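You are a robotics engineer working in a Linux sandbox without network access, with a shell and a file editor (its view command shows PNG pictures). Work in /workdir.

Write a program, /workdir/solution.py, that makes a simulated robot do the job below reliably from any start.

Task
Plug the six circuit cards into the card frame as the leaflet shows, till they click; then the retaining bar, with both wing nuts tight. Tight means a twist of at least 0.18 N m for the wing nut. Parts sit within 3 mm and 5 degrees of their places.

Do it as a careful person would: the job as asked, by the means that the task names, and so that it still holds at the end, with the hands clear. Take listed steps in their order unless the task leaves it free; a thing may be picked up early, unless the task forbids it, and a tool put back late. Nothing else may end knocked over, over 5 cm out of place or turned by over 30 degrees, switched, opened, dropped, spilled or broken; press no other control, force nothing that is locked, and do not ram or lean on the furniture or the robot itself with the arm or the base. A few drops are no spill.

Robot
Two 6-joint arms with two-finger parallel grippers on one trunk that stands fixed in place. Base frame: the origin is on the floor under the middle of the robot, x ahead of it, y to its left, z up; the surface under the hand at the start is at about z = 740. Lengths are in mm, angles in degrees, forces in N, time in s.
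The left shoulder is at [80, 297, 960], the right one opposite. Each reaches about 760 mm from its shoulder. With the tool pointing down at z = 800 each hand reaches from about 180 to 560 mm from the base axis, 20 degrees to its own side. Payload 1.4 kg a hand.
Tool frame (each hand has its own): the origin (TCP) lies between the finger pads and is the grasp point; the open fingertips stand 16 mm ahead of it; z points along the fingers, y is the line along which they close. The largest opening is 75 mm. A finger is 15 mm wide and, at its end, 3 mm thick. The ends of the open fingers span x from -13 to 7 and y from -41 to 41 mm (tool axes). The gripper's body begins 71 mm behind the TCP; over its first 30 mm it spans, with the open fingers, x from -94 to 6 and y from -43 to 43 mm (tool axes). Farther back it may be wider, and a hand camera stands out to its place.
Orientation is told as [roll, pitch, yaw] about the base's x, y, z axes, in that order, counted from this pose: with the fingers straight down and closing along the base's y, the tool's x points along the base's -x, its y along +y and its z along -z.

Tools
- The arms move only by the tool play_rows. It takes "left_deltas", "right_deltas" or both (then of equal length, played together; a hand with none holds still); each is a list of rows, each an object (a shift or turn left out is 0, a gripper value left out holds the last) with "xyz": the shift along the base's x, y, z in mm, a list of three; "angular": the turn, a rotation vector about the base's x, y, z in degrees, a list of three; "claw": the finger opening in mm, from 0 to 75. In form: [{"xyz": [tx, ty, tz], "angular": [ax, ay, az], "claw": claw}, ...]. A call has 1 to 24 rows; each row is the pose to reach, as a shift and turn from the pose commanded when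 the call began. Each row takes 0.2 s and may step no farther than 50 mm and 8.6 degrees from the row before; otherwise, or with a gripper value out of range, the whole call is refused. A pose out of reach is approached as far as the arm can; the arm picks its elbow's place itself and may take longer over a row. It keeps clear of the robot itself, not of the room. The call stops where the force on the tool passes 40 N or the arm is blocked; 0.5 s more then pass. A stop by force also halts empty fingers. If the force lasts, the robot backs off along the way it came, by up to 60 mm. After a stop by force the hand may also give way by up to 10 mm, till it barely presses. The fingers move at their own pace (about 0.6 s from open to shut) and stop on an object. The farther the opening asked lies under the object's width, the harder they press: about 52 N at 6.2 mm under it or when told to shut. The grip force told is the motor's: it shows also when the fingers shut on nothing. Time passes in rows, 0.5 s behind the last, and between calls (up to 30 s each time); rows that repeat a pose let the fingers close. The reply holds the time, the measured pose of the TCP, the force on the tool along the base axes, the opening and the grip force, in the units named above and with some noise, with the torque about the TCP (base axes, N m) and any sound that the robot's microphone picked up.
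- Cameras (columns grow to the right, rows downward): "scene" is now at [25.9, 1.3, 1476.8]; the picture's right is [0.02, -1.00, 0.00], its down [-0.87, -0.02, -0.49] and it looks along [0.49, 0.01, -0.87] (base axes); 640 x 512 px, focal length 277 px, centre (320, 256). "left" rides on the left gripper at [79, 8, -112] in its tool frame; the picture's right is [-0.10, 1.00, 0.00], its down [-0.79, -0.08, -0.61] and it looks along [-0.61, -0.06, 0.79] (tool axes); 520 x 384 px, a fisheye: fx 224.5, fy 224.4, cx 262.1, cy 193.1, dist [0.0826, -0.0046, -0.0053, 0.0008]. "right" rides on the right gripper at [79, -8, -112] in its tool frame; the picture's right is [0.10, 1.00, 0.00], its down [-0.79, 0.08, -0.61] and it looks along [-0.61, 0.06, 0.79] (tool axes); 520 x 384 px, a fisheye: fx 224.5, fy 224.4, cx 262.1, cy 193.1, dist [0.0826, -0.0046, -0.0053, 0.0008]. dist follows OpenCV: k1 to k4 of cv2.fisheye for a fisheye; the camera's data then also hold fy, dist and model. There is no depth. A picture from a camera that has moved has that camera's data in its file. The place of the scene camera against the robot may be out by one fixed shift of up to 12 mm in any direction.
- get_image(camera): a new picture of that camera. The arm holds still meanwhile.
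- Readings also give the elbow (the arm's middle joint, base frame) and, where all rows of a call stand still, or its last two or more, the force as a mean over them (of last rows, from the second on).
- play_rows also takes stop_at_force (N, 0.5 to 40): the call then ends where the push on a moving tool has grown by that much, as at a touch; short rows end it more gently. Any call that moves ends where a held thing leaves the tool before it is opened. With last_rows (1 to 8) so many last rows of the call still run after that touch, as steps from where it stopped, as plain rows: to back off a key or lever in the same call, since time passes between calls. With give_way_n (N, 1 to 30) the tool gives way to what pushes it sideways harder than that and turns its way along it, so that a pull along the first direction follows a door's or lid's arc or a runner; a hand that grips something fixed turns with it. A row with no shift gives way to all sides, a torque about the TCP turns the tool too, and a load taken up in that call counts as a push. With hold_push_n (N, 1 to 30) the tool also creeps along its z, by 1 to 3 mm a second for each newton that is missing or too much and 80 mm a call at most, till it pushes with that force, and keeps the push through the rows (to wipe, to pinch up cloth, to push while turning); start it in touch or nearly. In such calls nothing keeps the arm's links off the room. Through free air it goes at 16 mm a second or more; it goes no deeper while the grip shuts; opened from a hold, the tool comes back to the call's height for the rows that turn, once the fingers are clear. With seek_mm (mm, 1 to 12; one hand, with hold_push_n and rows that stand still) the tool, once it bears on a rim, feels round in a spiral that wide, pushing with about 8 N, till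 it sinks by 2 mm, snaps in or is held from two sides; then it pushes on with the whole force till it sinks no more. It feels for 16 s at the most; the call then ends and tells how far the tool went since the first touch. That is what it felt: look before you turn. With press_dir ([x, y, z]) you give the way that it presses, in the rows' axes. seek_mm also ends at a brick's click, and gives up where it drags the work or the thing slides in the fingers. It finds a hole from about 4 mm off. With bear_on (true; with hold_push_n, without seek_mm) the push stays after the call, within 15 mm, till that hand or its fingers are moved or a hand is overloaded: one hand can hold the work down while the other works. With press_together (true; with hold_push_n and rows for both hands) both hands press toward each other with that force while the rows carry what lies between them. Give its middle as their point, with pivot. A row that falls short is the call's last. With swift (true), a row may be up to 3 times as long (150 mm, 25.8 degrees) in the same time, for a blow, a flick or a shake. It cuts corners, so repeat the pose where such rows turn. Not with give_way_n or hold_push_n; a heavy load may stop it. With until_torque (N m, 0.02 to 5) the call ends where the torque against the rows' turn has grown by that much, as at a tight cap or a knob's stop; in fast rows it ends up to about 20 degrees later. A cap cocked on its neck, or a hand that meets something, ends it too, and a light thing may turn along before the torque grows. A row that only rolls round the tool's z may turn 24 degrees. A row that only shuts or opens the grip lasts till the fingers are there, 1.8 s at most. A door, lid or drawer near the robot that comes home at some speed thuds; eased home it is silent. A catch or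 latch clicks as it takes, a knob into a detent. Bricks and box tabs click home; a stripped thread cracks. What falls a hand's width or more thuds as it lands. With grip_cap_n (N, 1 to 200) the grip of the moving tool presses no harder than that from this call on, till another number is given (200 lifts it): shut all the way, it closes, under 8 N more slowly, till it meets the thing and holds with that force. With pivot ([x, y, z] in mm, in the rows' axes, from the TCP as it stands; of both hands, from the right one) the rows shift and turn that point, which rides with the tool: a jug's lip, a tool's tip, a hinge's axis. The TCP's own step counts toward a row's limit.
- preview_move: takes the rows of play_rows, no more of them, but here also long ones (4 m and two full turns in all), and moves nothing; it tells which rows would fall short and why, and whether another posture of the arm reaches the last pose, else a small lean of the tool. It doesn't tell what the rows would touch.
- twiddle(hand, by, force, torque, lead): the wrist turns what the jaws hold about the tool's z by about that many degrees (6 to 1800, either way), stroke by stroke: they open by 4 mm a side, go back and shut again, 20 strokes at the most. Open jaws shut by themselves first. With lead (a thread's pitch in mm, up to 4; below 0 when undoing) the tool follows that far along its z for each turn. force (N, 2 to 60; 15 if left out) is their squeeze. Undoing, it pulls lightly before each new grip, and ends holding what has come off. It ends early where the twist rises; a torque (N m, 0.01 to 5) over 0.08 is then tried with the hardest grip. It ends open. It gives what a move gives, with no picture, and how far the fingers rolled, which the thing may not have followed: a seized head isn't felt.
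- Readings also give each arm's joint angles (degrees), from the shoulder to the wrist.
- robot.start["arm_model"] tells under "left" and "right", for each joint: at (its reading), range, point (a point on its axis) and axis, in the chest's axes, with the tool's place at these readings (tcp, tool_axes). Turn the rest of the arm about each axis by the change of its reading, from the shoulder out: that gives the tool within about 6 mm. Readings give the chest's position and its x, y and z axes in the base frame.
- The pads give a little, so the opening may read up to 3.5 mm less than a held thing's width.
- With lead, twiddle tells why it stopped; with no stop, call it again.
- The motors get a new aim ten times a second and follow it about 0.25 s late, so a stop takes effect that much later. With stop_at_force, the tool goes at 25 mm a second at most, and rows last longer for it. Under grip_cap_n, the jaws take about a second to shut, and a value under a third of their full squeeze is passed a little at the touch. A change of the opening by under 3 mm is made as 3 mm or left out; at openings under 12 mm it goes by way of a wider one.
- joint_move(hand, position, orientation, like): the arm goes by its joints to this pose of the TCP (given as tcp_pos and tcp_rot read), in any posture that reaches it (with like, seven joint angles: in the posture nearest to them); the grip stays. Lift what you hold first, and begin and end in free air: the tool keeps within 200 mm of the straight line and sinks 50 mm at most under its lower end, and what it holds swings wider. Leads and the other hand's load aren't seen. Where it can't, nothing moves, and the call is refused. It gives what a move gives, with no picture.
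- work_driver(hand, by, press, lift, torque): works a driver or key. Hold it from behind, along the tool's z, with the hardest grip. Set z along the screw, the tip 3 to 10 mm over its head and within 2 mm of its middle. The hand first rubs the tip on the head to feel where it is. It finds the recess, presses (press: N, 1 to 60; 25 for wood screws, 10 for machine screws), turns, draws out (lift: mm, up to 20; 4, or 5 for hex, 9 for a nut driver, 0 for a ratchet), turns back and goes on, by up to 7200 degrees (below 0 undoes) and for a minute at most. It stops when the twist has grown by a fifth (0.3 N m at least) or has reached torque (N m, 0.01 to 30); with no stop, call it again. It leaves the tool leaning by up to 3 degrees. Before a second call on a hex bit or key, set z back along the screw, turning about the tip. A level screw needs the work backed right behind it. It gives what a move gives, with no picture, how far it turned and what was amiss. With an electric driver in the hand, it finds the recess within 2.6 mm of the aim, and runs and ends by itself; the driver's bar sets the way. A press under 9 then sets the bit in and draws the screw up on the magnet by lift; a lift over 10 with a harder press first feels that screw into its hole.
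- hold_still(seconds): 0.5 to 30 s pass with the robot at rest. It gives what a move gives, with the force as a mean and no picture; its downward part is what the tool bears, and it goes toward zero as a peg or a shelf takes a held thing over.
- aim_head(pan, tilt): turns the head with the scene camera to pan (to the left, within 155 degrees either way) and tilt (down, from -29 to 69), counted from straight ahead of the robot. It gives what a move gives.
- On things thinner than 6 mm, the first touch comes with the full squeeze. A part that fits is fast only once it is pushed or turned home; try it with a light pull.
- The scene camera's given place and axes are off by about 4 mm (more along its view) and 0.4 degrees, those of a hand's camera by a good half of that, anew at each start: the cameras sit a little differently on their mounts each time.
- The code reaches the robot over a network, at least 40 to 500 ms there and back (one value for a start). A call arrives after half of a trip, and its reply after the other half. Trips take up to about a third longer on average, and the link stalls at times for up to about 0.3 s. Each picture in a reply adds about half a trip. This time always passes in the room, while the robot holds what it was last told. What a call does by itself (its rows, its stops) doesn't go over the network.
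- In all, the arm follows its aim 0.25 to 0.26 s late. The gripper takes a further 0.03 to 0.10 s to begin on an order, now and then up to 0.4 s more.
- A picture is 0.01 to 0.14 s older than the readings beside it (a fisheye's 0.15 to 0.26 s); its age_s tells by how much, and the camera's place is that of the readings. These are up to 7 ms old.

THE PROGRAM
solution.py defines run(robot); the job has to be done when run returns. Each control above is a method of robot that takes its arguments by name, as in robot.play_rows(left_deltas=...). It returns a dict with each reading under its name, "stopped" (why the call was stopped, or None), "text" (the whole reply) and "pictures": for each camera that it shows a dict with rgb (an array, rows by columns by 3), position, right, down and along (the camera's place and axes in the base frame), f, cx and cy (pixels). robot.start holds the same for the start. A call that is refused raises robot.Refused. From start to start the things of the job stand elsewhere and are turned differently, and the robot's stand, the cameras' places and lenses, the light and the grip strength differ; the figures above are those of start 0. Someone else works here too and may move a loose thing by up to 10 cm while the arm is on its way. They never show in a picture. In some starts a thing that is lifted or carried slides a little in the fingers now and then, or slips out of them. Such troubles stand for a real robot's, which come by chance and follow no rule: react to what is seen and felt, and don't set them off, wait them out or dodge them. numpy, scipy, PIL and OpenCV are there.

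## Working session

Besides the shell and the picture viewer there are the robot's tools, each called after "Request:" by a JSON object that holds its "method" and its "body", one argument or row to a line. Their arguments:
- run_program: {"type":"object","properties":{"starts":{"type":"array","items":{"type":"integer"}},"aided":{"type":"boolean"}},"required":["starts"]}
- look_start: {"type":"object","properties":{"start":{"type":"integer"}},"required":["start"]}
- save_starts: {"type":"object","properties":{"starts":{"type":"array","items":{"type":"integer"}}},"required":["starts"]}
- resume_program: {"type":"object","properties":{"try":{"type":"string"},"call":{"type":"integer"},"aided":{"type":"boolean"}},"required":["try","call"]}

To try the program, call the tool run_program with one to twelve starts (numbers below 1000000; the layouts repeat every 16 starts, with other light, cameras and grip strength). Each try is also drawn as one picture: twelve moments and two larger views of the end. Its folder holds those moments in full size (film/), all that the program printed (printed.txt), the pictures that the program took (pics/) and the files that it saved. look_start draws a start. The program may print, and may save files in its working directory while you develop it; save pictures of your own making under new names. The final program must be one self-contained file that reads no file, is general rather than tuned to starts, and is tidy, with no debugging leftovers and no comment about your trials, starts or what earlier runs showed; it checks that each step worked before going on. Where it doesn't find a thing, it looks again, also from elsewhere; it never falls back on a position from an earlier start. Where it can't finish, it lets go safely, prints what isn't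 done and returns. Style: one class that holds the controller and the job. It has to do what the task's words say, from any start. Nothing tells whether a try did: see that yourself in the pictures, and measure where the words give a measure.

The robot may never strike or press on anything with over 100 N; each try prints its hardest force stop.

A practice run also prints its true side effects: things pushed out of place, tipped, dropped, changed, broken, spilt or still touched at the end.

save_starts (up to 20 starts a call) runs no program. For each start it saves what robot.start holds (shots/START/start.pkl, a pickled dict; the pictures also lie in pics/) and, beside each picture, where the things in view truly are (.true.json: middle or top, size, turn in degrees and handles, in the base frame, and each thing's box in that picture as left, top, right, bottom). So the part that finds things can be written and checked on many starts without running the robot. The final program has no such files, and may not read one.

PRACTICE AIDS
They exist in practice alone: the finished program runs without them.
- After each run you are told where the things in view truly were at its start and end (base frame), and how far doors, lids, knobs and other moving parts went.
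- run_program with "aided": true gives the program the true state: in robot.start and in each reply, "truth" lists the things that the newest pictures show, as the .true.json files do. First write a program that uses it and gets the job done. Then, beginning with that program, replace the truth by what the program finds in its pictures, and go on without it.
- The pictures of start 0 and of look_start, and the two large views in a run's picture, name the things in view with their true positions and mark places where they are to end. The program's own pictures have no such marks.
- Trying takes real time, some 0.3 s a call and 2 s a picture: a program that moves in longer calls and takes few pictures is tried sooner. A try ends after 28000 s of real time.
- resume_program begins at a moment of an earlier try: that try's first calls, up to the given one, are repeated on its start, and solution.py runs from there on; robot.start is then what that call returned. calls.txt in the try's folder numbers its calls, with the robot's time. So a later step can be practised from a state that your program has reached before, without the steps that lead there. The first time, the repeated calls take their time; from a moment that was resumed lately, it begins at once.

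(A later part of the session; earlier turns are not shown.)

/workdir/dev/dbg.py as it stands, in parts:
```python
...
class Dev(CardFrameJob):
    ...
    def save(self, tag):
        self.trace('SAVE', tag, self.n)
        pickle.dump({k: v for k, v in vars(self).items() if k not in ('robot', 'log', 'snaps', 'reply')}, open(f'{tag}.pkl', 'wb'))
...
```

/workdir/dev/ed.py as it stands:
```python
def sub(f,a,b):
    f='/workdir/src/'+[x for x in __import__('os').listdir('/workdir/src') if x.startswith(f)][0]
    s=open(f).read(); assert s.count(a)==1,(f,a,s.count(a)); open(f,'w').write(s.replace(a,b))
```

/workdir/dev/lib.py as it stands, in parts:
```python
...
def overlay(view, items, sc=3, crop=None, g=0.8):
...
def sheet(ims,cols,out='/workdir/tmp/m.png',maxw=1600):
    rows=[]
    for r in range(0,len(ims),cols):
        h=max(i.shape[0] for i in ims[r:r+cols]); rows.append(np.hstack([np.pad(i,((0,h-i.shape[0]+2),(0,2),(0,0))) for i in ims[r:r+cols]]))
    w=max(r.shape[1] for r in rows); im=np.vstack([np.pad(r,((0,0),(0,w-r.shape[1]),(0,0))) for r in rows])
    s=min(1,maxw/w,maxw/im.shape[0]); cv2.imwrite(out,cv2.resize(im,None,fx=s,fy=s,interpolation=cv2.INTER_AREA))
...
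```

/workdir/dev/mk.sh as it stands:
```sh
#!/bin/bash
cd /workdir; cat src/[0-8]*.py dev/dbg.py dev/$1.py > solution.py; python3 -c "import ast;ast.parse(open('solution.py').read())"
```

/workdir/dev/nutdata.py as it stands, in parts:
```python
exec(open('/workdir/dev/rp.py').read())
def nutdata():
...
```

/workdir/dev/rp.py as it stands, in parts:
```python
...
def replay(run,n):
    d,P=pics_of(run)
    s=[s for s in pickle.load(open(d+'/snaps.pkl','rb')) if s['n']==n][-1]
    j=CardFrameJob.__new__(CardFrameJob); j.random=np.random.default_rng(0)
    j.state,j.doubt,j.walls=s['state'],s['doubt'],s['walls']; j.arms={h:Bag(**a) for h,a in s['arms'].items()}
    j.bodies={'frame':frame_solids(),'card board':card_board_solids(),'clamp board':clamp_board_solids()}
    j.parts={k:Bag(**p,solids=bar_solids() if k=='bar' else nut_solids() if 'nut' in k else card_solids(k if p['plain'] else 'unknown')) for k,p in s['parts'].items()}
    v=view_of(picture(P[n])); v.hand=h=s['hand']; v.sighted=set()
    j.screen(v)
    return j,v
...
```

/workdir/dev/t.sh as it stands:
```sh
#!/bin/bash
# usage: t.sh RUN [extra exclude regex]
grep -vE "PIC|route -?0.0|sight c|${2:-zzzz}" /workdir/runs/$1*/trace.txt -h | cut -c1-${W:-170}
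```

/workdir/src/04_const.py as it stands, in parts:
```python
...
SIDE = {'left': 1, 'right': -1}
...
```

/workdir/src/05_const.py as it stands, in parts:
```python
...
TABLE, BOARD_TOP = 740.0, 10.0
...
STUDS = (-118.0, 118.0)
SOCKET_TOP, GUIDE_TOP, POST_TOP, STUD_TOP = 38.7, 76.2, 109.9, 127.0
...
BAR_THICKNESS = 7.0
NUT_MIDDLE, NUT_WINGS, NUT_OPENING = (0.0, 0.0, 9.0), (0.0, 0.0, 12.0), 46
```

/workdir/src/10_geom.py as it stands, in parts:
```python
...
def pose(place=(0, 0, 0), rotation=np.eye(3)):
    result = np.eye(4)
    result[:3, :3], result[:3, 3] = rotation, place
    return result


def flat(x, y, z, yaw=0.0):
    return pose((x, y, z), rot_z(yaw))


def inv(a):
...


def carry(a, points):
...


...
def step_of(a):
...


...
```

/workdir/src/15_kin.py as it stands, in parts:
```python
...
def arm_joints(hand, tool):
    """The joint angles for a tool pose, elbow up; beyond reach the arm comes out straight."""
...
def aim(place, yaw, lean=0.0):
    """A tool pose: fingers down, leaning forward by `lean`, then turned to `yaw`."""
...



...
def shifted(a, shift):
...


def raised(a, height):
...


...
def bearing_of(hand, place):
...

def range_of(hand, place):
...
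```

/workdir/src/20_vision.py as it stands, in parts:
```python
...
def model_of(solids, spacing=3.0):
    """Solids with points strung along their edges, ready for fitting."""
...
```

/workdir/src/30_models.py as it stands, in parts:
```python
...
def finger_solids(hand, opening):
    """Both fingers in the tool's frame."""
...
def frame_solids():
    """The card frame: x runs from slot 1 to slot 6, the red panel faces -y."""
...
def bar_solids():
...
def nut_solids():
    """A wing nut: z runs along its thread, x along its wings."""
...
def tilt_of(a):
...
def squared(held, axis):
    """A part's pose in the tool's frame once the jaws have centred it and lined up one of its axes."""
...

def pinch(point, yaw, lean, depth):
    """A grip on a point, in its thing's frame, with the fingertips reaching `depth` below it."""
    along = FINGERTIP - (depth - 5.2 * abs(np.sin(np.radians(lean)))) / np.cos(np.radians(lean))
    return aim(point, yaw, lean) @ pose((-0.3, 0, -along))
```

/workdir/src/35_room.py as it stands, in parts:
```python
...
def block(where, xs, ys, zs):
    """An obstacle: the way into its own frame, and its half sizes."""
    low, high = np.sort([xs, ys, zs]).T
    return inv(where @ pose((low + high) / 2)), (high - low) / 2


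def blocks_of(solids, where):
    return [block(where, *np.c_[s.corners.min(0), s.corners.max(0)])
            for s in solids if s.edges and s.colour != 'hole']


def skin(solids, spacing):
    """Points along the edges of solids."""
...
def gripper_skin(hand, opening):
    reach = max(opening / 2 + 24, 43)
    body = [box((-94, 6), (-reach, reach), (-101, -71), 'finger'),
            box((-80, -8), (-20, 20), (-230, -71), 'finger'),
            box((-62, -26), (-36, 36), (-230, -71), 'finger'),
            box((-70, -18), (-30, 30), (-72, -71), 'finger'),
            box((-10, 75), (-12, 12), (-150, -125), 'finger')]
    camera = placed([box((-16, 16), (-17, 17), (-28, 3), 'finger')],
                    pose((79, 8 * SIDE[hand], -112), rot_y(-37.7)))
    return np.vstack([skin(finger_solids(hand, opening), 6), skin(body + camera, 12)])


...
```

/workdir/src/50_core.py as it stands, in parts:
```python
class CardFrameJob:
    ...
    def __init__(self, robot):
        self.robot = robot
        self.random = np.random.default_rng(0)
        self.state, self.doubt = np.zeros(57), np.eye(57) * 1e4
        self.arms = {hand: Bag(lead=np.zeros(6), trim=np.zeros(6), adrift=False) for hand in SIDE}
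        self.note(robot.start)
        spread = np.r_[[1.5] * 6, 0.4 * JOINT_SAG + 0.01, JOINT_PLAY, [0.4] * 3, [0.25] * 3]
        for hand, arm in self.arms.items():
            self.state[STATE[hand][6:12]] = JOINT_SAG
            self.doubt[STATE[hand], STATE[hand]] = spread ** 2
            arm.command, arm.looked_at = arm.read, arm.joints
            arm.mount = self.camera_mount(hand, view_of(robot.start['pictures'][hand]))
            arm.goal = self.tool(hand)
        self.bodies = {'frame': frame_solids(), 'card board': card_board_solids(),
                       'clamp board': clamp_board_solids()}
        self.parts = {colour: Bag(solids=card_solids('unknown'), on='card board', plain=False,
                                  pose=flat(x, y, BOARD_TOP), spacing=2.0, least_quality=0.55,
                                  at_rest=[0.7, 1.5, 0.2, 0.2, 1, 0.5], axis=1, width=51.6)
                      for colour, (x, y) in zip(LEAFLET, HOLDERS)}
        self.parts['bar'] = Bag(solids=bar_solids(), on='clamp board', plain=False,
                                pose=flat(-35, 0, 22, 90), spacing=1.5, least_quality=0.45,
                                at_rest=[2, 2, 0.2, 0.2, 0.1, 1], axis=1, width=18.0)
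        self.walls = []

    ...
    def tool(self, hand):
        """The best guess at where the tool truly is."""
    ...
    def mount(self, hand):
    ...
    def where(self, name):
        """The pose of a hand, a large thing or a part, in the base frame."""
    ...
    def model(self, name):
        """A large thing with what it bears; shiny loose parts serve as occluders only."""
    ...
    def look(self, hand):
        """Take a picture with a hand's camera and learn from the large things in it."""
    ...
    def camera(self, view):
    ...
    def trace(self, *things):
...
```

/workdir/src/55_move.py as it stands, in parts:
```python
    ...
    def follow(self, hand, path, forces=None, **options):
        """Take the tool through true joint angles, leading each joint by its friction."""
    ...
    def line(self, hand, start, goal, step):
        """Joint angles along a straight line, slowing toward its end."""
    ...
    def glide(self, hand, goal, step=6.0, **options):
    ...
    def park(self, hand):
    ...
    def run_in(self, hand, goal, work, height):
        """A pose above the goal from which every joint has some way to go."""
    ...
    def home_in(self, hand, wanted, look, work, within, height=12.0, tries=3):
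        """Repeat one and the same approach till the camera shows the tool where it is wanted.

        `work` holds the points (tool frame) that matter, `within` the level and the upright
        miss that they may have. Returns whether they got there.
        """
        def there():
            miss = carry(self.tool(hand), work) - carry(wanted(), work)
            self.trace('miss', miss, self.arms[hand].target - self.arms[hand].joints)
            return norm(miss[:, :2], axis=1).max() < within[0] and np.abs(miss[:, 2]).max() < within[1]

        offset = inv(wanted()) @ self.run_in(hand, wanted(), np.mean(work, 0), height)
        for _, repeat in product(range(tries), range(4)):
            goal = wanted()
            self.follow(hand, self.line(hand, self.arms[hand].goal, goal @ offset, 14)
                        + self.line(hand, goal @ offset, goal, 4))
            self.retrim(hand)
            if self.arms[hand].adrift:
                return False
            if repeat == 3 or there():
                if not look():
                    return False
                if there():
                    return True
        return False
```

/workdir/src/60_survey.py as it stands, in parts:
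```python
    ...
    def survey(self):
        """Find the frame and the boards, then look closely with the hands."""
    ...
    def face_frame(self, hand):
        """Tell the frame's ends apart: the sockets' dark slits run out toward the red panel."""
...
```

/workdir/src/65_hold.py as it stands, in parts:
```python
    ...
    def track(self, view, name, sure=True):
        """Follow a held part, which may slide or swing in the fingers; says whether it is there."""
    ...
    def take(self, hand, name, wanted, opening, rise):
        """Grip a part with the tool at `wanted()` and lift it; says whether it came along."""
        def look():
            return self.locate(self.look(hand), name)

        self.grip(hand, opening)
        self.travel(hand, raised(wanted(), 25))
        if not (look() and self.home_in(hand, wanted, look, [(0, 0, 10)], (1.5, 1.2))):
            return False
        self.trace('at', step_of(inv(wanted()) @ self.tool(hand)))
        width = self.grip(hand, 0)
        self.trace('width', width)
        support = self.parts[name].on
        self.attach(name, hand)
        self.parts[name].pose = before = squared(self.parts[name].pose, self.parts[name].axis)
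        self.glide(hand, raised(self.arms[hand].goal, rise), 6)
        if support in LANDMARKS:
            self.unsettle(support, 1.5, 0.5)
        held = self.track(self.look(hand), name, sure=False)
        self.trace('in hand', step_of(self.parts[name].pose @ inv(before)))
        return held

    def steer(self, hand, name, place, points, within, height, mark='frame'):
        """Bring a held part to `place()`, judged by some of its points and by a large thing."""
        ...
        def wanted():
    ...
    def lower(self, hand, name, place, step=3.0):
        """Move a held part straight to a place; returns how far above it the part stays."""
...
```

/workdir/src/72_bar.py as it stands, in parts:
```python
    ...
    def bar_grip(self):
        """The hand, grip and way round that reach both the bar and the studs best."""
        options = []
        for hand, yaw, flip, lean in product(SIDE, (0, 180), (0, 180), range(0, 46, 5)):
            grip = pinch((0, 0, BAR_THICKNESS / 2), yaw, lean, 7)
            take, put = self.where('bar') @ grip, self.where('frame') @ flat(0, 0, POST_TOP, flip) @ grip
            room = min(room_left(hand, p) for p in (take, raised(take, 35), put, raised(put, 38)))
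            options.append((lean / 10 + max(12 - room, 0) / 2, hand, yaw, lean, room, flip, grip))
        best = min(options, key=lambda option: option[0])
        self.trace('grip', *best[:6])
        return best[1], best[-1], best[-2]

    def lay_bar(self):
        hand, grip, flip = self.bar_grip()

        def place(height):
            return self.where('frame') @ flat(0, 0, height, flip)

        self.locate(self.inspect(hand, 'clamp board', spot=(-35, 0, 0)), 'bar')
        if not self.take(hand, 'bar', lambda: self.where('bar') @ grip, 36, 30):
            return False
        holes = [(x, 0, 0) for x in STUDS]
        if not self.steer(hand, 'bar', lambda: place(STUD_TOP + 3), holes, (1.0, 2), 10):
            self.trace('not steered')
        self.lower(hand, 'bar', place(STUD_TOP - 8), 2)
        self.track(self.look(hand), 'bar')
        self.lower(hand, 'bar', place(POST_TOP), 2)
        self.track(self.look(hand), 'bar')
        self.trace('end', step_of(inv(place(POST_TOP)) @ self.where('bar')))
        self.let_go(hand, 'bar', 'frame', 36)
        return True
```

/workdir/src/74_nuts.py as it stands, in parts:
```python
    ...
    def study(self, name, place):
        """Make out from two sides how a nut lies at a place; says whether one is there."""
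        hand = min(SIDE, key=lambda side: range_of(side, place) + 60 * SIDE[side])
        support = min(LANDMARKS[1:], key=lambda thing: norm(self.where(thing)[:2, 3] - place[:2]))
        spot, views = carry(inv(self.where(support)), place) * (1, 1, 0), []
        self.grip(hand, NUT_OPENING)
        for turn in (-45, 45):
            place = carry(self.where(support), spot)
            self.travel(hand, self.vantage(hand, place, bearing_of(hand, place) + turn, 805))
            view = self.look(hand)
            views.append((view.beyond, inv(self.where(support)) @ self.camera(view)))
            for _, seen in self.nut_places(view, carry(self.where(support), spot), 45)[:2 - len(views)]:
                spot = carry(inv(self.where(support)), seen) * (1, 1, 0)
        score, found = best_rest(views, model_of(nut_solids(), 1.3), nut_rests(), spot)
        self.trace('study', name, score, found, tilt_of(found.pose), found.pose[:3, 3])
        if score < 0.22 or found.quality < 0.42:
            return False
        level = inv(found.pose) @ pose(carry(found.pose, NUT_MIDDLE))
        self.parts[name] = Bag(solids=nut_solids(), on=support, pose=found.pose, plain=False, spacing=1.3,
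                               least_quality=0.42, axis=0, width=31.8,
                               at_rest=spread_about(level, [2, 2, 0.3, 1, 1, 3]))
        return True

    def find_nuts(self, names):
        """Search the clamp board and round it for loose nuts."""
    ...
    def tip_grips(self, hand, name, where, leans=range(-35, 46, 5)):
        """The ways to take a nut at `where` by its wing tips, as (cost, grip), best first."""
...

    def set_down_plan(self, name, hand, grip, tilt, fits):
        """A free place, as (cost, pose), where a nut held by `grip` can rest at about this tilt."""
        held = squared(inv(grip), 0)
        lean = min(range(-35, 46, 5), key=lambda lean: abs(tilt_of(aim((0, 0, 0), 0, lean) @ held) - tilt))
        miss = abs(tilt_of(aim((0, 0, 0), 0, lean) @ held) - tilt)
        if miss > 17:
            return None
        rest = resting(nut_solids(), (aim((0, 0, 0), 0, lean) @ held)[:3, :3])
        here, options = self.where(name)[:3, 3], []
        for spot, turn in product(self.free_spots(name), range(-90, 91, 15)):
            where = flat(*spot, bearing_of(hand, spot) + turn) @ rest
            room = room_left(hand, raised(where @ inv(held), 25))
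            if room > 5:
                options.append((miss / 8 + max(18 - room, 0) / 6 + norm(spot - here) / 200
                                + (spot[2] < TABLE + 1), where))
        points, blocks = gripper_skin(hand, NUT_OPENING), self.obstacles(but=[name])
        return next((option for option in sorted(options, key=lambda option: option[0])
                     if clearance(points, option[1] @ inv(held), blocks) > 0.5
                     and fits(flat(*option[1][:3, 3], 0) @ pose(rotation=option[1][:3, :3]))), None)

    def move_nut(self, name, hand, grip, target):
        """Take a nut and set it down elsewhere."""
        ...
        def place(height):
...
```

```bash
cd /workdir; W=150 dev/t.sh 018_start30 "TRUTH|places|grips" | awk '$1>=107 && $1<=150' ; W=150 dev/t.sh 018_start28 "TRUTH|places|grips" | awk '$1>=20 && $1<=34' | grep sight
```

```text
109 209s sight frame q0.00 n0 [0. 0. 0. 0. 0. 0.] 0.00
109 209s refit nut 1 q0.66 n144 [-0.22 -0.07 0.27 -1.06 0.72 0.06]
110 212s miss [[-0.52 -0.56 2.42]] [ 0.04 0.36 -0.03 -0.34 -0.1 0.2 ]
111 214s miss [[-0.3 -0.26 2.65]] [-0.05 0.51 -0.27 -0.06 -0.22 0.19]
112 217s miss [[ 1.15 -1.92 0.74]] [0.27 0.04 0.16 0.12 0.08 0.02]
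114 219s sight frame q0.00 n0 [0. 0. 0. 0. 0. 0.] 0.00
114 219s refit nut 1 q0.59 n144 [-0.1 -0.2 -0.06 -1.22 0.11 0.06]
114 219s miss [[-0.88 -0.2 2.77]] [ 0. 0.47 -0.35 -0.03 -0.11 0.16]
115 222s miss [[ 0.32 -1.35 1.25]] [ 0.12 0.1 0.13 -0.1 -0.14 -0.09]
116 224s miss [[-0.99 1.25 3.48]] [-0.23 0.27 0.39 -1.02 -0.19 -0.3 ]
117 227s miss [[-0.24 0.08 3.3 ]] [ 0.03 0.36 0.22 -0.64 0.08 -0.06]
119 229s sight frame q0.00 n0 [0. 0. 0. 0. 0. 0.] 0.00
119 229s refit nut 1 q0.59 n144 [-0.02 -0.1 0.07 -0.95 -0. 0.08]
119 229s miss [[-2.3 2.52 1.51]] [-0.26 0.19 0.07 -0.81 0.12 -0.01]
120 232s miss [[-2.26 0.67 1.48]] [-0.13 0.34 -0.28 -0.37 -0.18 -0.01]
121 235s miss [[-1.36 -0.39 1.86]] [ 0.08 0.19 0.14 -0.62 0.02 0.01]
122 237s miss [[-1.18 -0.27 2.13]] [ 0.11 0.12 0.36 -0.87 0.12 0.05]
124 240s sight frame q0.00 n0 [0. 0. 0. 0. 0. 0.] 0.00
124 240s refit nut 1 q0.61 n143 [-0.07 -0.08 0.07 -0.6 0.08 -0.03]
124 240s miss [[-0.85 -0.64 2.1 ]] [ 0.01 0.24 0.09 -0.43 -0.2 -0.09]
128 248s sight frame q0.00 n0 [0. 0. 0. 0. 0. 0.] 0.00
130 252s sight frame q0.69 n1542 [-0.16 0.2 0.91 0.5 0.14 0.02] 3.56
130 252s study nut 1 0.4433235 q0.71 n294 98.70 [59.99 -8.92 18.03]
130 252s SAVE 1 130
130 252s plan 95 0.44 [ 537.47 -380.72 757.11 95.23 -8.93 -8.11] [-12.66 70.97 40.97 64.82 93.82 49.71] [-16.21 62.38 58.85 60.6 90.18 84.35] 0.39
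133 260s sight frame q0.00 n0 [0. 0. 0. 0. 0. 0.] 0.00
133 260s refit nut 2 q0.54 n142 [ 0.08 0.03 -0.07 0.41 0.26 -0.26]
134 263s miss [[1.05 0.95 1.36]] [-0.04 0.19 -0.07 0.13 0.23 -0.08]
135 266s miss [[1.16 1.03 1.29]] [-0.11 0.43 -0.55 0.49 0.08 -0.14]
136 268s miss [[1.38 0.31 1.41]] [-0.06 0.4 -0.44 0.48 0. -0.1 ]
138 271s sight frame q0.00 n0 [0. 0. 0. 0. 0. 0.] 0.00
138 271s refit nut 2 q0.49 n144 [-0.13 0.03 0.5 0.29 -0.33 -0.22]
138 271s miss [[ 0.57 -0.59 1.67]] [ 0. 0.08 0.15 -0.02 -0.19 -0.14]
139 274s miss [[ 0.8 -0.84 1.65]] [ 0.05 -0.32 1.04 -0.65 -0.05 -0.01]
140 276s miss [[0.31 0.19 1.76]] [ 0.04 0.48 -0.56 0.32 0.22 0.08]
141 279s miss [[ 0.32 -1.15 1.56]] [ 0.11 0.05 0.27 -0.16 0.01 0.25]
143 281s sight frame q0.00 n0 [0. 0. 0. 0. 0. 0.] 0.00
143 281s refit nut 2 q0.56 n144 [-0.23 0.03 0.06 0.45 0.27 -0.25]
143 281s miss [[0.06 0.88 1.77]] [ 0.03 0.16 0.05 -0.25 0.24 -0.04]
144 284s miss [[ 0.87 -1.35 1.74]] [ 0.08 -0.02 0.48 -0.21 -0.12 0.06]
145 286s miss [[-0.61 -0.84 1.77]] [ 0.13 -0.13 0.65 -0.69 0.06 -0.09]
146 289s miss [[-1.03 -0.95 1.75]] [ 0.15 -0.32 1.01 -1. 0.07 0.02]
148 292s sight frame q0.00 n0 [0. 0. 0. 0. 0. 0.] 0.00
148 292s refit nut 2 q0.50 n144 [ 0.14 0.11 -0.28 0.71 -0.02 -0.2 ]
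148 292s miss [[-1.79 -1.32 1.91]] [ 0.09 0.42 -0.45 -0.08 -0.02 0.16]
20 41s sight frame q0.79 n1212 [-7.21 3.09 2.69 0.52 0.17 -0.17] 16.30
24 48s sight frame q0.79 n1175 [-1.38 -0.36 0.87 -0.06 0.04 0.09] 3.74
26 51s sight frame q0.79 n1156 [-0.22 0.24 0.44 0.09 0.01 0.03] 0.40
29 56s sight frame q0.79 n1174 [-0.14 -0.13 0.25 -0.01 0.09 -0.01] 0.26
31 59s sight frame q0.78 n1181 [ 0.39 1.01 -0.53 0.12 -0.08 -0.04] 2.35
33 61s sight frame q0.78 n1176 [-0.49 -0.26 -2.4 -0.09 0.04 -0.04] 10.43
```

```bash
cd /workdir; grep -h "sight clamp" runs/018_start30/trace.txt | awk '$1>=43 && $1<=150' | cut -c1-120; cat > tmp/v1.py <<'E'
exec(open('/workdir/dev/rp.py').read())
ims=[]
for run,n,name in (('018_start30',114,'nut 1'),('018_start30',138,'nut 2')):
    j,v=replay(run,n); cam=j.camera(v)
    F=model_of(finger_solids('right',j.arms['right'].opening),1.5)
    ims.append(overlay(v,[(j.model('clamp board'),inv(cam)@j.where('clamp board')),(model_of(nut_solids(),1.3),inv(cam)@j.where(name)),(F,inv(j.mount('right')))],2,(60,0,460,330)))
    print(j.tool('right')[:3,3],carry(j.tool('right'),[(5.9,23,15.1),(-4.5,23,15.1),(5.9,-23,15.1),(-4.5,-23,15.1)])[:,2])
sheet(ims,2)
E
python3 tmp/v1.py
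```

```text
43 83s sight clamp board q0.72 n252 [ 0.27 0.35 0.94 -0.12 -0.29 -0.08] 0.60
45 88s sight clamp board q0.60 n371 [-0.15 -0.25 1.09 0.01 -0.13 -0.13] 1.13
48 94s sight clamp board q0.71 n251 [ 0.8 -0.01 -0.25 -0.18 -0.2 0.13] 1.33
50 99s sight clamp board q0.70 n316 [-0.91 0.05 0.2 -0.17 0.14 0.2 ] 0.93
53 106s sight clamp board q0.71 n271 [ 0.93 0.27 -0.08 0.02 -0.2 -0.03] 0.50
58 117s sight clamp board q0.69 n250 [ 0.04 0.69 -0.05 -0.02 -0.12 -0.02] 0.60
63 127s sight clamp board q0.70 n252 [-0.09 0.34 0.32 -0.03 -0.08 -0.04] 0.25
65 130s sight clamp board q0.72 n252 [-0.03 -0.37 -0.08 -0.06 0.11 0.1 ] 0.31
67 133s sight clamp board q0.72 n250 [-0.11 0.4 -0.25 -0.07 -0.02 -0.04] 0.48
70 136s sight clamp board q0.71 n262 [ 0.46 0.18 0.85 0.05 -0.02 -0.08] 0.94
72 141s sight clamp board q0.69 n347 [-0.39 0.36 1.18 0.14 -0.01 0.05] 1.10
76 150s sight clamp board q0.67 n353 [-0.02 -0.04 -0.07 -0.09 -0.05 0. ] 0.16
82 158s sight clamp board q0.74 n334 [-0.09 0.01 0.5 -0.04 -0.05 -0.08] 0.30
84 163s sight clamp board q0.75 n446 [-0.43 -1.19 -0.32 0.03 -0.08 -0.08] 1.62
88 173s sight clamp board q0.66 n362 [ 0.3 0.73 0.6 0.06 -0.2 0.03] 0.60
91 178s sight clamp board q0.66 n325 [ 0.2 0.07 -0.05 0.02 -0.09 -0.02] 0.12
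94 182s sight clamp board q0.68 n357 [-0.09 -0.07 0.8 -0.05 -0.08 -0.02] 1.46
96 186s sight clamp board q0.72 n445 [ 0.18 0.04 -0.25 0.02 -0.23 -0.08] 0.56
98 189s sight clamp board q0.72 n405 [-0.01 -0.32 0.38 -0.06 0.08 0.05] 0.79
104 198s sight clamp board q0.73 n334 [ 0. -0.19 -0.59 -0.08 -0.09 0.05] 0.34
106 203s sight clamp board q0.75 n379 [-0.5 -0.06 -0.03 0.08 -0.14 -0.01] 0.48
109 209s sight clamp board q0.65 n408 [ 0.38 1.04 1.08 0.2 -0.03 -0.02] 0.76
114 219s sight clamp board q0.64 n377 [-0.05 0.01 -0.99 -0.09 0.02 -0. ] 1.73
119 229s sight clamp board q0.62 n384 [ 0.01 0.3 -0.08 -0.02 0.01 -0.04] 0.25
124 240s sight clamp board q0.64 n377 [-0. 0.13 -0.01 -0.07 0.07 0.07] 0.24
128 248s sight clamp board q0.73 n324 [ 0.79 0.32 0.18 -0.01 -0.16 -0.04] 0.41
130 252s sight clamp board q0.74 n370 [-0.32 -0.49 0.77 -0.03 -0.07 -0.02] 1.27
133 260s sight clamp board q0.70 n275 [ 0.94 0.35 -0.1 -0.16 -0.16 0.01] 1.51
138 271s sight clamp board q0.66 n243 [-0.44 0.2 -0.35 -0.15 -0.01 0.02] 0.93
143 281s sight clamp board q0.67 n251 [ 0.07 -0.17 0.21 -0.15 0.02 -0.05] 0.30
148 292s sight clamp board q0.67 n253 [-0.5 0.59 -0.08 -0.04 0.09 -0.08] 1.10
[ 474.92 -388.14  769.37] [754.19 754.37 754.16 754.33]
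[ 558.55 -389.54  768.33] [752.7  753.59 752.86 753.74]
```

View /workdir/tmp/m.png

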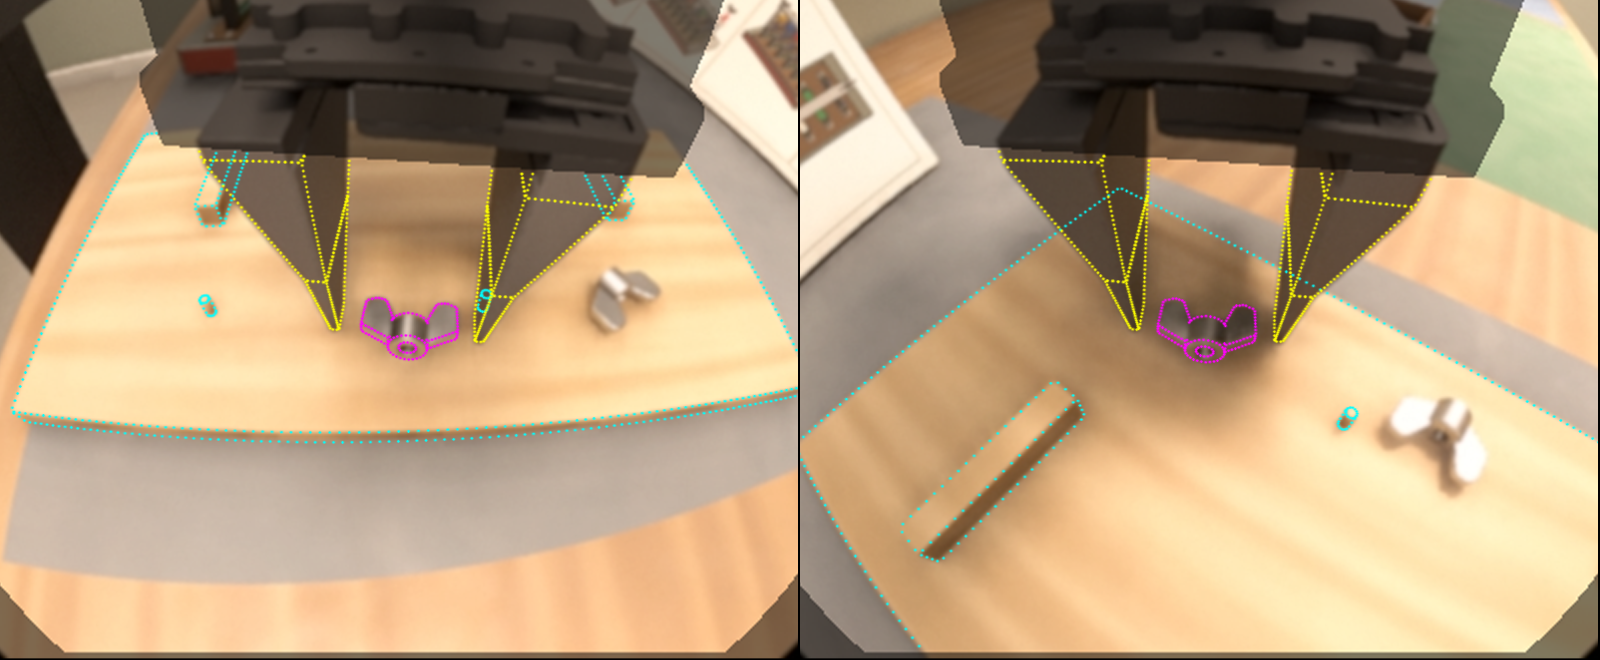

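```bash
cd /workdir; cat > tmp/v1.py <<'E'
exec(open('/workdir/dev/rp.py').read())
ims=[]
for run,n in (('018_start28',29),('018_start28',33)):
    j,v=replay(run,n); cam=j.camera(v)
    Bm=model_of(bar_solids(),2.5); S=model_of(frame_solids()[-6:],2.5)
    ims.append(overlay(v,[(Bm,inv(cam)@j.where('bar')),(S,inv(cam)@j.where('frame'))],3,(20,100,510,270)))
sheet(ims,1)
E
python3 tmp/v1.py
```

```text
(no output)
```

View /workdir/tmp/m.png

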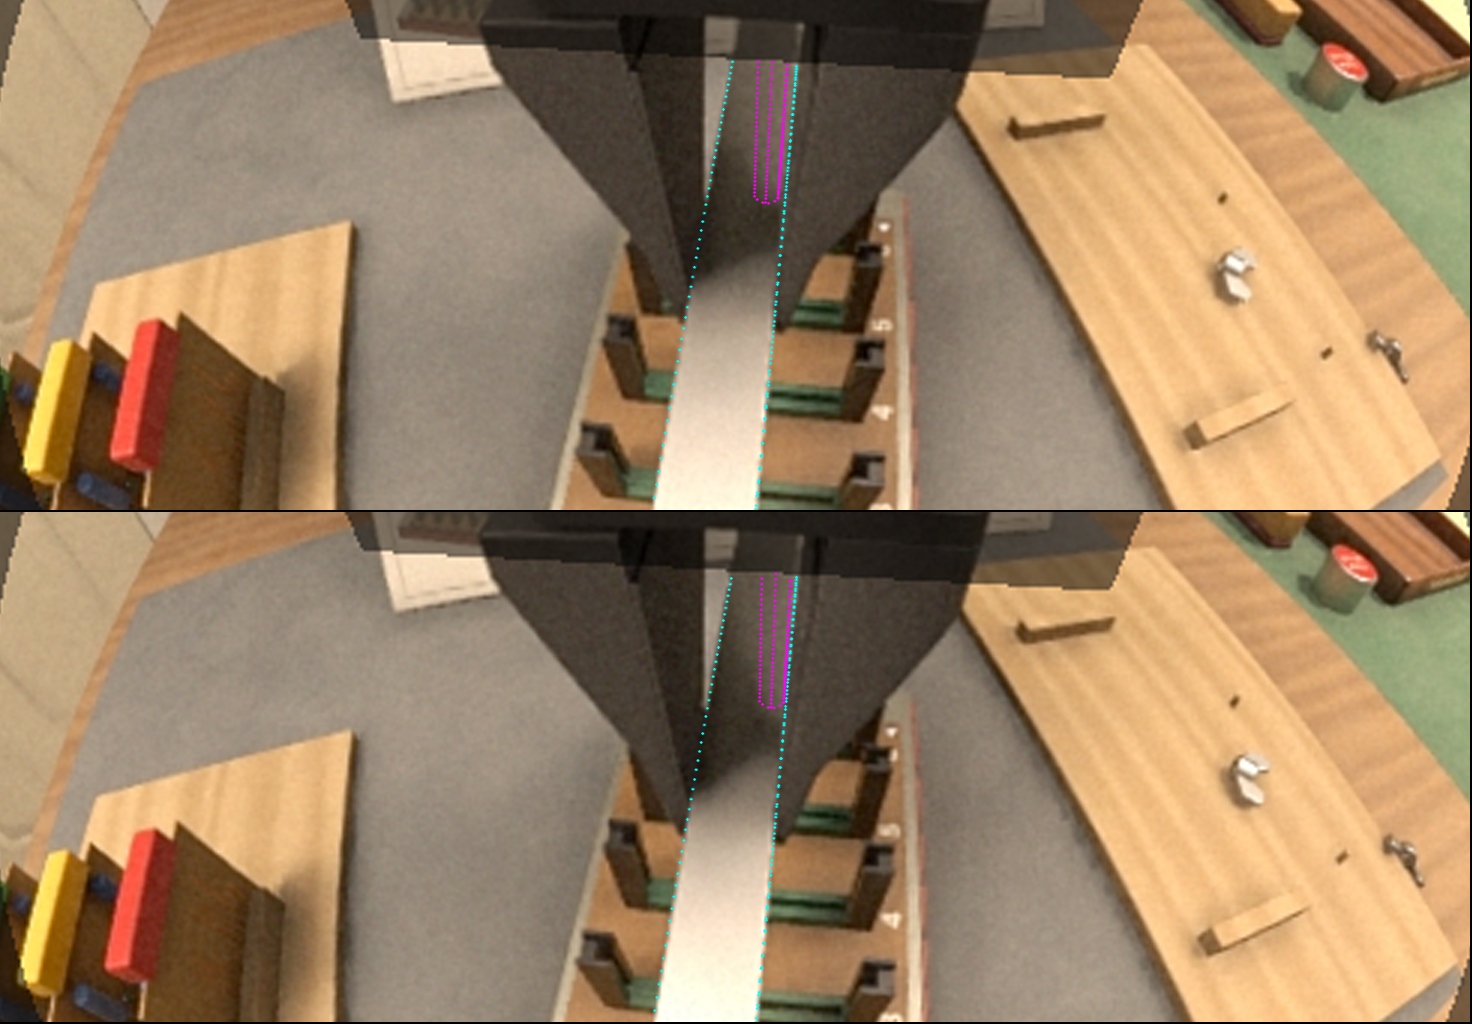

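```bash
cd /workdir; python3 - <<'E'
exec(open('/workdir/dev/ed.py').read())
sub('55',"""        offset = inv(wanted()) @ self.run_in(hand, wanted(), np.mean(work, 0), height)
        for _, repeat in product(range(tries), range(4)):
            goal = wanted()
            self.follow(hand, self.line(hand, self.arms[hand].goal, goal @ offset, 14)
                        + self.line(hand, goal @ offset, goal, 4))
""","""        offset = inv(wanted()) @ self.run_in(hand, wanted(), np.mean(work, 0), height + 6)
        for _, repeat in product(range(tries), range(4)):
            goal = wanted()
            above = raised(goal, 0.6 * height)
            self.follow(hand, self.line(hand, self.arms[hand].goal, goal @ offset, 14)
                        + self.line(hand, goal @ offset, above, 6)[:-1] + self.line(hand, above, goal, 3))
""")
sub('35',"return inv(where @ pose((low + high) / 2)), (high - low) / 2","return inv(where @ pose((low + high) / 2)), (high - low) / 2")
sub('35',"""    return [block(where, *np.c_[s.corners.min(0), s.corners.max(0)])
""","""    return [block(where, *np.c_[s.corners.min(0) - (1, 1, 0), s.corners.max(0) + (1, 1, 0)])
""")
sub('35',"return np.vstack([skin(finger_solids(hand, opening), 6), skin(body + camera, 12)])","return np.vstack([skin(finger_solids(hand, opening), 5) + (0, 0, 0.9), skin(body + camera, 12)])")
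sub('65',"[(0, 0, 10)], (1.5, 1.2))","[(0, 0, 10)], self.parts[name].leeway)")
sub('50',"axis=1, width=51.6)","axis=1, width=51.6,\n                                  leeway=(1.5, 1.2))")
sub('50',"axis=1, width=18.0)","axis=1, width=18.0,\n                                leeway=(1.8, 1.2))")
sub('74',"axis=0, width=31.8,","axis=0, width=31.8, leeway=(2.0, 2.4),")
sub('72',"grip = pinch((0, 0, BAR_THICKNESS / 2), yaw, lean, 7)","grip = pinch((36 if yaw else -36, 0, BAR_THICKNESS / 2), yaw, lean, 7)")
sub('72',"""        holes = [(x, 0, 0) for x in STUDS]
        if not self.steer(hand, 'bar', lambda: place(STUD_TOP + 3), holes, (1.0, 2), 10):
            self.trace('not steered')
        self.lower(hand, 'bar', place(STUD_TOP - 8), 2)
        self.track(self.look(hand), 'bar')
""","""        holes = [(x, 0, 0) for x in STUDS]
        for attempt in range(8):
            aside = self.random.normal(0, 0.25 * max(attempt - 1, 0), 3) * (1, 1, 0)
            self.steer(hand, 'bar', lambda: shifted(place(STUD_TOP + 2.5), aside), holes, (1.0, 2), 10)
            self.lower(hand, 'bar', shifted(place(STUD_TOP - 7), aside), 2)
            self.trace('holes', carry(inv(place(STUD_TOP)) @ self.where('bar'), holes))
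            if carry(self.where('bar'), holes)[:, 2].max() < TABLE + STUD_TOP - 3:
                break
            self.glide(hand, raised(self.arms[hand].goal, 20))
        self.track(self.look(hand), 'bar')
""")
sub('74',"""    def set_down_plan(self, name, hand, grip, tilt, fits):
        \"\"\"A free place, as (cost, pose), where a nut held by `grip` can rest at about this tilt.\"\"\"
        held = squared(inv(grip), 0)
        lean = min(range(-35, 46, 5), key=lambda lean: abs(tilt_of(aim((0, 0, 0), 0, lean) @ held) - tilt))
        miss = abs(tilt_of(aim((0, 0, 0), 0, lean) @ held) - tilt)
        if miss > 17:
""","""    def set_down_plan(self, name, hand, grip, tilt, fits):
        \"\"\"A free place, as (cost, pose), where a nut held by `grip` can rest at about this tilt.\"\"\"
        held = squared(inv(grip), 0)
        miss, lean = lean_for(grip, tilt)
        if miss > 17:
""")
sub('74',"""                     and fits(flat(*option[1][:3, 3], 0) @ pose(rotation=option[1][:3, :3]))), None)
""","""                     and fits(option[1])), None)

    def next_move(self, name, fits):
        \"\"\"Hand, grip and target that stand a nut where `fits` says, or else lay it ready for that.\"\"\"
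        def ready(hand, where):
            return any(cost < 2 and lean_for(grip, 0)[0] < 17
                       for cost, grip in self.tip_grips(hand, name, where, (-35, -30, 40, 45)))

        grips = sorted(((cost, hand, grip) for hand in SIDE
                        for cost, grip in self.tip_grips(hand, name, self.where(name))), key=lambda g: g[0])
        for tilt in (0, 90):
            plans = []
            for cost, hand, grip in grips:
                plan = len(plans) < 3 and self.set_down_plan(
                    name, hand, grip, tilt, (lambda where: ready(hand, where)) if tilt else fits)
                if plan:
                    plans.append((cost + plan[0], hand, grip, plan[1]))
            if plans:
                return min(plans, key=lambda plan: plan[0])[1:]
        return None
""")
sub('30',"def pinch(",'''def lean_for(grip, tilt):
    """The lean of the tool at which a nut held by `grip` comes nearest to a tilt: (miss, lean)."""
    held = squared(inv(grip), 0)
    return min((abs(tilt_of(aim((0, 0, 0), 0, lean) @ held) - tilt), lean) for lean in range(-35, 46, 5))


def pinch(''')
E
cat > dev/x7.py <<'E'
def main(j):
    j.survey()
    j.face_frame('left')
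    j.park('left')
    j.lay_bar()
    j.find_nuts(['nut 1','nut 2'])
    j.save('found')
    for name in ('nut 1','nut 2'):
      for attempt in range(3):
        where=j.where(name)
        if tilt_of(where)<20: break
        t0=time.process_time()
        hand,grip,target=j.next_move(name,lambda w: True)
        j.trace('plan',hand,step_of(target),arm_joints(hand,where@grip),arm_joints(hand,target@grip),time.process_time()-t0)
        j.move_nut(name,hand,grip,target)
        j.study(name,j.where(name)[:3,3])
    j.save('stood')
E
dev/mk.sh x7
```

```text
(no output)
```

Request:
{"method": "run_program", "body": {
  "starts": [28,30],
  "aided": true
}}

```text
start 28: the program ran to its end; ended at 177 s after 92 calls; force stops 0; side effects: none; picture: runs/019_start28/film.png
truly, at the start (base frame, mm): card frame middle [365.0, -87.0, 804.0], turned -23.0 degrees; retaining bar middle [396.0, -302.0, 765.0], turned -4.0 degrees; yellow circuit card middle [412.0, 152.0, 789.0], turned -92.0 degrees; blue circuit card middle [291.0, 106.0, 789.0], turned -92.0 degrees; red circuit card middle [411.0, 107.0, 789.0], turned 88.0 degrees; white circuit card middle [294.0, 206.0, 789.0], turned -92.0 degrees; green circuit card middle [414.0, 202.0, 789.0], turned -92.0 degrees; black circuit card middle [292.0, 156.0, 789.0], turned -92.0 degrees; wing nut middle [292.0, -419.0, 750.0], turned -163.0 degrees; wing nut middle [368.0, -346.0, 756.0], turned -55.0 degrees; slotted board middle [382.0, 156.0, 753.0], turned -92.0 degrees; clamp board middle [394.0, -337.0, 751.0], turned -94.0 degrees; control unit leaflet middle [699.0, -171.0, 873.0], turned -96.0 degrees
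truly, at the end (base frame, mm): card frame middle [365.0, -87.0, 804.0], turned -23.0 degrees; retaining bar middle [366.0, -87.0, 853.0], turned -23.0 degrees; yellow circuit card middle [412.0, 152.0, 789.0], turned -92.0 degrees; blue circuit card middle [291.0, 106.0, 789.0], turned -92.0 degrees; red circuit card middle [411.0, 107.0, 789.0], turned 88.0 degrees; white circuit card middle [294.0, 206.0, 789.0], turned -92.0 degrees; green circuit card middle [414.0, 202.0, 789.0], turned -92.0 degrees; black circuit card middle [292.0, 156.0, 789.0], turned -92.0 degrees; wing nut middle [276.0, -387.0, 759.0], turned -148.0 degrees; wing nut middle [361.0, -353.0, 759.0], turned 169.0 degrees; clamp board middle [394.0, -336.0, 751.0], turned -94.0 degrees; putty tin middle [470.0, -575.0, 757.0], turned -100.0 degrees; record brush middle [565.0, -575.0, 759.0], turned -8.0 degrees; fluid bottle middle [655.0, -580.0, 782.0], turned -90.0 degrees; control unit leaflet middle [699.0, -171.0, 873.0], turned -96.0 degrees; slotted board middle [382.0, 156.0, 753.0], turned -92.0 degrees

start 30: the program ran to its end; ended at 243 s after 121 calls; force stops 0; side effects: none; picture: runs/019_start30/film.png
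truly, at the start (base frame, mm): card frame middle [469.0, -125.0, 804.0], turned -9.0 degrees; retaining bar middle [482.0, -310.0, 765.0], turned -5.0 degrees; yellow circuit card middle [506.0, 96.0, 789.0], turned -94.0 degrees; blue circuit card middle [383.0, 55.0, 789.0], turned -94.0 degrees; red circuit card middle [503.0, 52.0, 789.0], turned 86.0 degrees; white circuit card middle [390.0, 155.0, 789.0], turned -94.0 degrees; green circuit card middle [509.0, 146.0, 789.0], turned -94.0 degrees; black circuit card middle [386.0, 105.0, 789.0], turned -94.0 degrees; wing nut middle [497.0, -424.0, 756.0], turned -111.0 degrees; wing nut middle [548.0, -391.0, 756.0], turned 27.0 degrees; clamp board middle [479.0, -345.0, 751.0], turned -95.0 degrees; putty tin middle [570.0, -625.0, 757.0], turned -100.0 degrees; slotted board middle [476.0, 101.0, 753.0], turned -94.0 degrees
truly, at the end (base frame, mm): card frame middle [469.0, -125.0, 804.0], turned -9.0 degrees; retaining bar middle [469.0, -124.0, 853.0], turned -9.0 degrees; yellow circuit card middle [506.0, 96.0, 789.0], turned -94.0 degrees; blue circuit card middle [383.0, 55.0, 789.0], turned -94.0 degrees; red circuit card middle [503.0, 52.0, 789.0], turned 86.0 degrees; white circuit card middle [390.0, 155.0, 789.0], turned -94.0 degrees; green circuit card middle [509.0, 146.0, 789.0], turned -94.0 degrees; black circuit card middle [386.0, 105.0, 789.0], turned -94.0 degrees; wing nut middle [470.0, -365.0, 759.0], turned 167.0 degrees; wing nut middle [529.0, -393.0, 759.0], turned 3.0 degrees; clamp board middle [479.0, -345.0, 751.0], turned -95.0 degrees; putty tin middle [570.0, -625.0, 757.0], turned -100.0 degrees; record brush middle [665.0, -625.0, 759.0], turned -8.0 degrees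; control unit leaflet middle [808.0, -191.0, 873.0], turned -82.0 degrees; fluid bottle middle [755.0, -630.0, 782.0], turned -90.0 degrees
```

```bash
cd /workdir; W=130 dev/t.sh 019_start30 "TRUTH|places|grips|sight" | awk '$1<=40' | tail -n +8; cat > dev/x8.py <<'E'
LOAD='/workdir/runs/019_start28/stood.pkl'
def main(j):
    name='nut 1'; hand='right'; arm=j.arms[hand]
    cost,grip=j.tip_grips(hand,name,j.where(name),[0])[0]
    j.take(hand,name,lambda: j.where(name)@grip,NUT_OPENING,25)
    x=min(STUDS,key=lambda x: range_of(hand,carry(j.where('frame'),(x,0,0))))
    def stud(h): return carry(j.where('frame'),(x,0,h))
    def tool(h,turn):
        t=aim((0,0,0),bearing_of(hand,stud(0))+turn)
        return shifted(t,stud(h)-(t@j.parts[name].pose)[:3,3])
    def place(h,turn): return tool(h,turn)@j.parts[name].pose
    def rep(tag): j.trace(tag,carry(inv(j.where('frame')),j.where(name)[:3,3])-(x,0,STUD_TOP),'tilt',tilt_of(j.where(name)),j.reply.get('right_contact_force'),j.reply.get('right_torque'),arm.opening)
    j.steer(hand,name,lambda: place(STUD_TOP+2.5,90),[(0,0,0)],(0.8,1.5),10)
    j.save('above')
    j.lower(hand,name,place(STUD_TOP-6,90),2); rep('low')
    j.track(j.look(hand),name); rep('seen')
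    h=STUD_TOP-6
    for a in (30,-30,-90):
        j.follow(hand,[arm_joints(hand,tool(h,t)) for t in np.arange(a+55,a-1,-5)]); rep('turned')
    j.track(j.look(hand),name); rep('seen')
    j.glide(hand,tool(STUD_TOP+5,-90),2); rep('pull')
    j.track(j.look(hand),name); rep('seen')
    j.save('pulled')
E
dev/mk.sh x8
```

```text
15 35s miss [[-0.72 -0.18 -0.83]] [ 0.06 -0.31 0.31 -0.35 0.05 -0.07]
16 35s refit bar q0.81 n244 [-0.02 0.11 -0.01 0. 0. -0.02]
16 35s miss [[-1.3 -0.23 -0.93]] [ 0.06 -0.31 0.31 -0.35 0.05 -0.07]
16 35s at [ 1.2 -0.33 0.94 -0.01 0.42 0.14]
17 36s width 17.30
19 39s refit bar q0.65 n244 [ 0.09 0.16 -0.83 -0.01 0.75 0.19]
19 39s in hand [-0.23 0.05 0.35 0.01 0.75 -0.19]
21 43s refit bar q0.63 n245 [-0.09 -0.05 -0.07 0. 0.19 -0.03]
22 46s miss [[-2.78 -1.77 -1.3 ] [-2.67 -0.94 -3.48]] [-0.06 -0.14 -0.33 -0.26 -0.19 0.15]
23 49s miss [[ 0.11 -0.38 -0.81] [ 0.16 -0.01 -0.5 ]] [ 0.03 0.06 -0.25 0.29 -0. 0.12]
24 49s refit bar q0.63 n245 [ 0.07 -0.04 -0.01 -0. 0. -0.06]
24 49s miss [[ 0.4 -0.43 -0.63] [ 0.4 -0.4 -0.11]] [ 0.03 0.06 -0.25 0.29 -0. 0.12]
25 52s lowered [-0.34 -0.27 -1.12 -0.08 -0.03 0. ] [-0.7, -0.1, -0.1]
25 52s holes [[-118.34 -0.27 -8.18] [ 117.66 -0.26 -8.06]]
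26 52s refit bar q0.65 n246 [ 0.04 -0.04 0.01 0. 0.02 -0.03]
27 55s lowered [ 0.51 0.2 1.03 -0.12 -0.13 -0.11] [0.5, -0.3, 0.1]
28 55s refit bar q0.64 n244 [-0.02 -0.03 0.05 0. -0.01 -0.02]
28 55s end [ 0.27 0.22 0.87 -0.13 -0.1 -0.11]
```

Request:
{"method": "resume_program", "body": {
  "try": "019_start28",
  "call": 92,
  "aided": true
}}

```text
start 28: the program ran to its end; ended at 236 s after 28 calls; force stops 0; side effects: cf nut1 is still touched; picture: runs/020_start28/film.png
truly, at the start (base frame, mm): card frame middle [365.0, -87.0, 804.0], turned -23.0 degrees; retaining bar middle [396.0, -302.0, 765.0], turned -4.0 degrees; yellow circuit card middle [412.0, 152.0, 789.0], turned -92.0 degrees; blue circuit card middle [291.0, 106.0, 789.0], turned -92.0 degrees; red circuit card middle [411.0, 107.0, 789.0], turned 88.0 degrees; white circuit card middle [294.0, 206.0, 789.0], turned -92.0 degrees; green circuit card middle [414.0, 202.0, 789.0], turned -92.0 degrees; black circuit card middle [292.0, 156.0, 789.0], turned -92.0 degrees; wing nut middle [292.0, -419.0, 750.0], turned -163.0 degrees; wing nut middle [368.0, -346.0, 756.0], turned -55.0 degrees; slotted board middle [382.0, 156.0, 753.0], turned -92.0 degrees; clamp board middle [394.0, -337.0, 751.0], turned -94.0 degrees; control unit leaflet middle [699.0, -171.0, 873.0], turned -96.0 degrees
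truly, at the end (base frame, mm): card frame middle [365.0, -87.0, 804.0], turned -23.0 degrees; retaining bar middle [366.0, -87.0, 853.0], turned -23.0 degrees; yellow circuit card middle [412.0, 152.0, 789.0], turned -92.0 degrees; blue circuit card middle [291.0, 106.0, 789.0], turned -92.0 degrees; red circuit card middle [411.0, 107.0, 789.0], turned 88.0 degrees; white circuit card middle [294.0, 206.0, 789.0], turned -92.0 degrees; green circuit card middle [414.0, 202.0, 789.0], turned -92.0 degrees; black circuit card middle [292.0, 156.0, 789.0], turned -92.0 degrees; wing nut middle [276.0, -387.0, 759.0], turned -148.0 degrees; wing nut middle [257.0, -40.0, 870.0], turned -124.0 degrees; slotted board middle [382.0, 156.0, 753.0], turned -92.0 degrees; clamp board middle [394.0, -336.0, 751.0], turned -94.0 degrees
```

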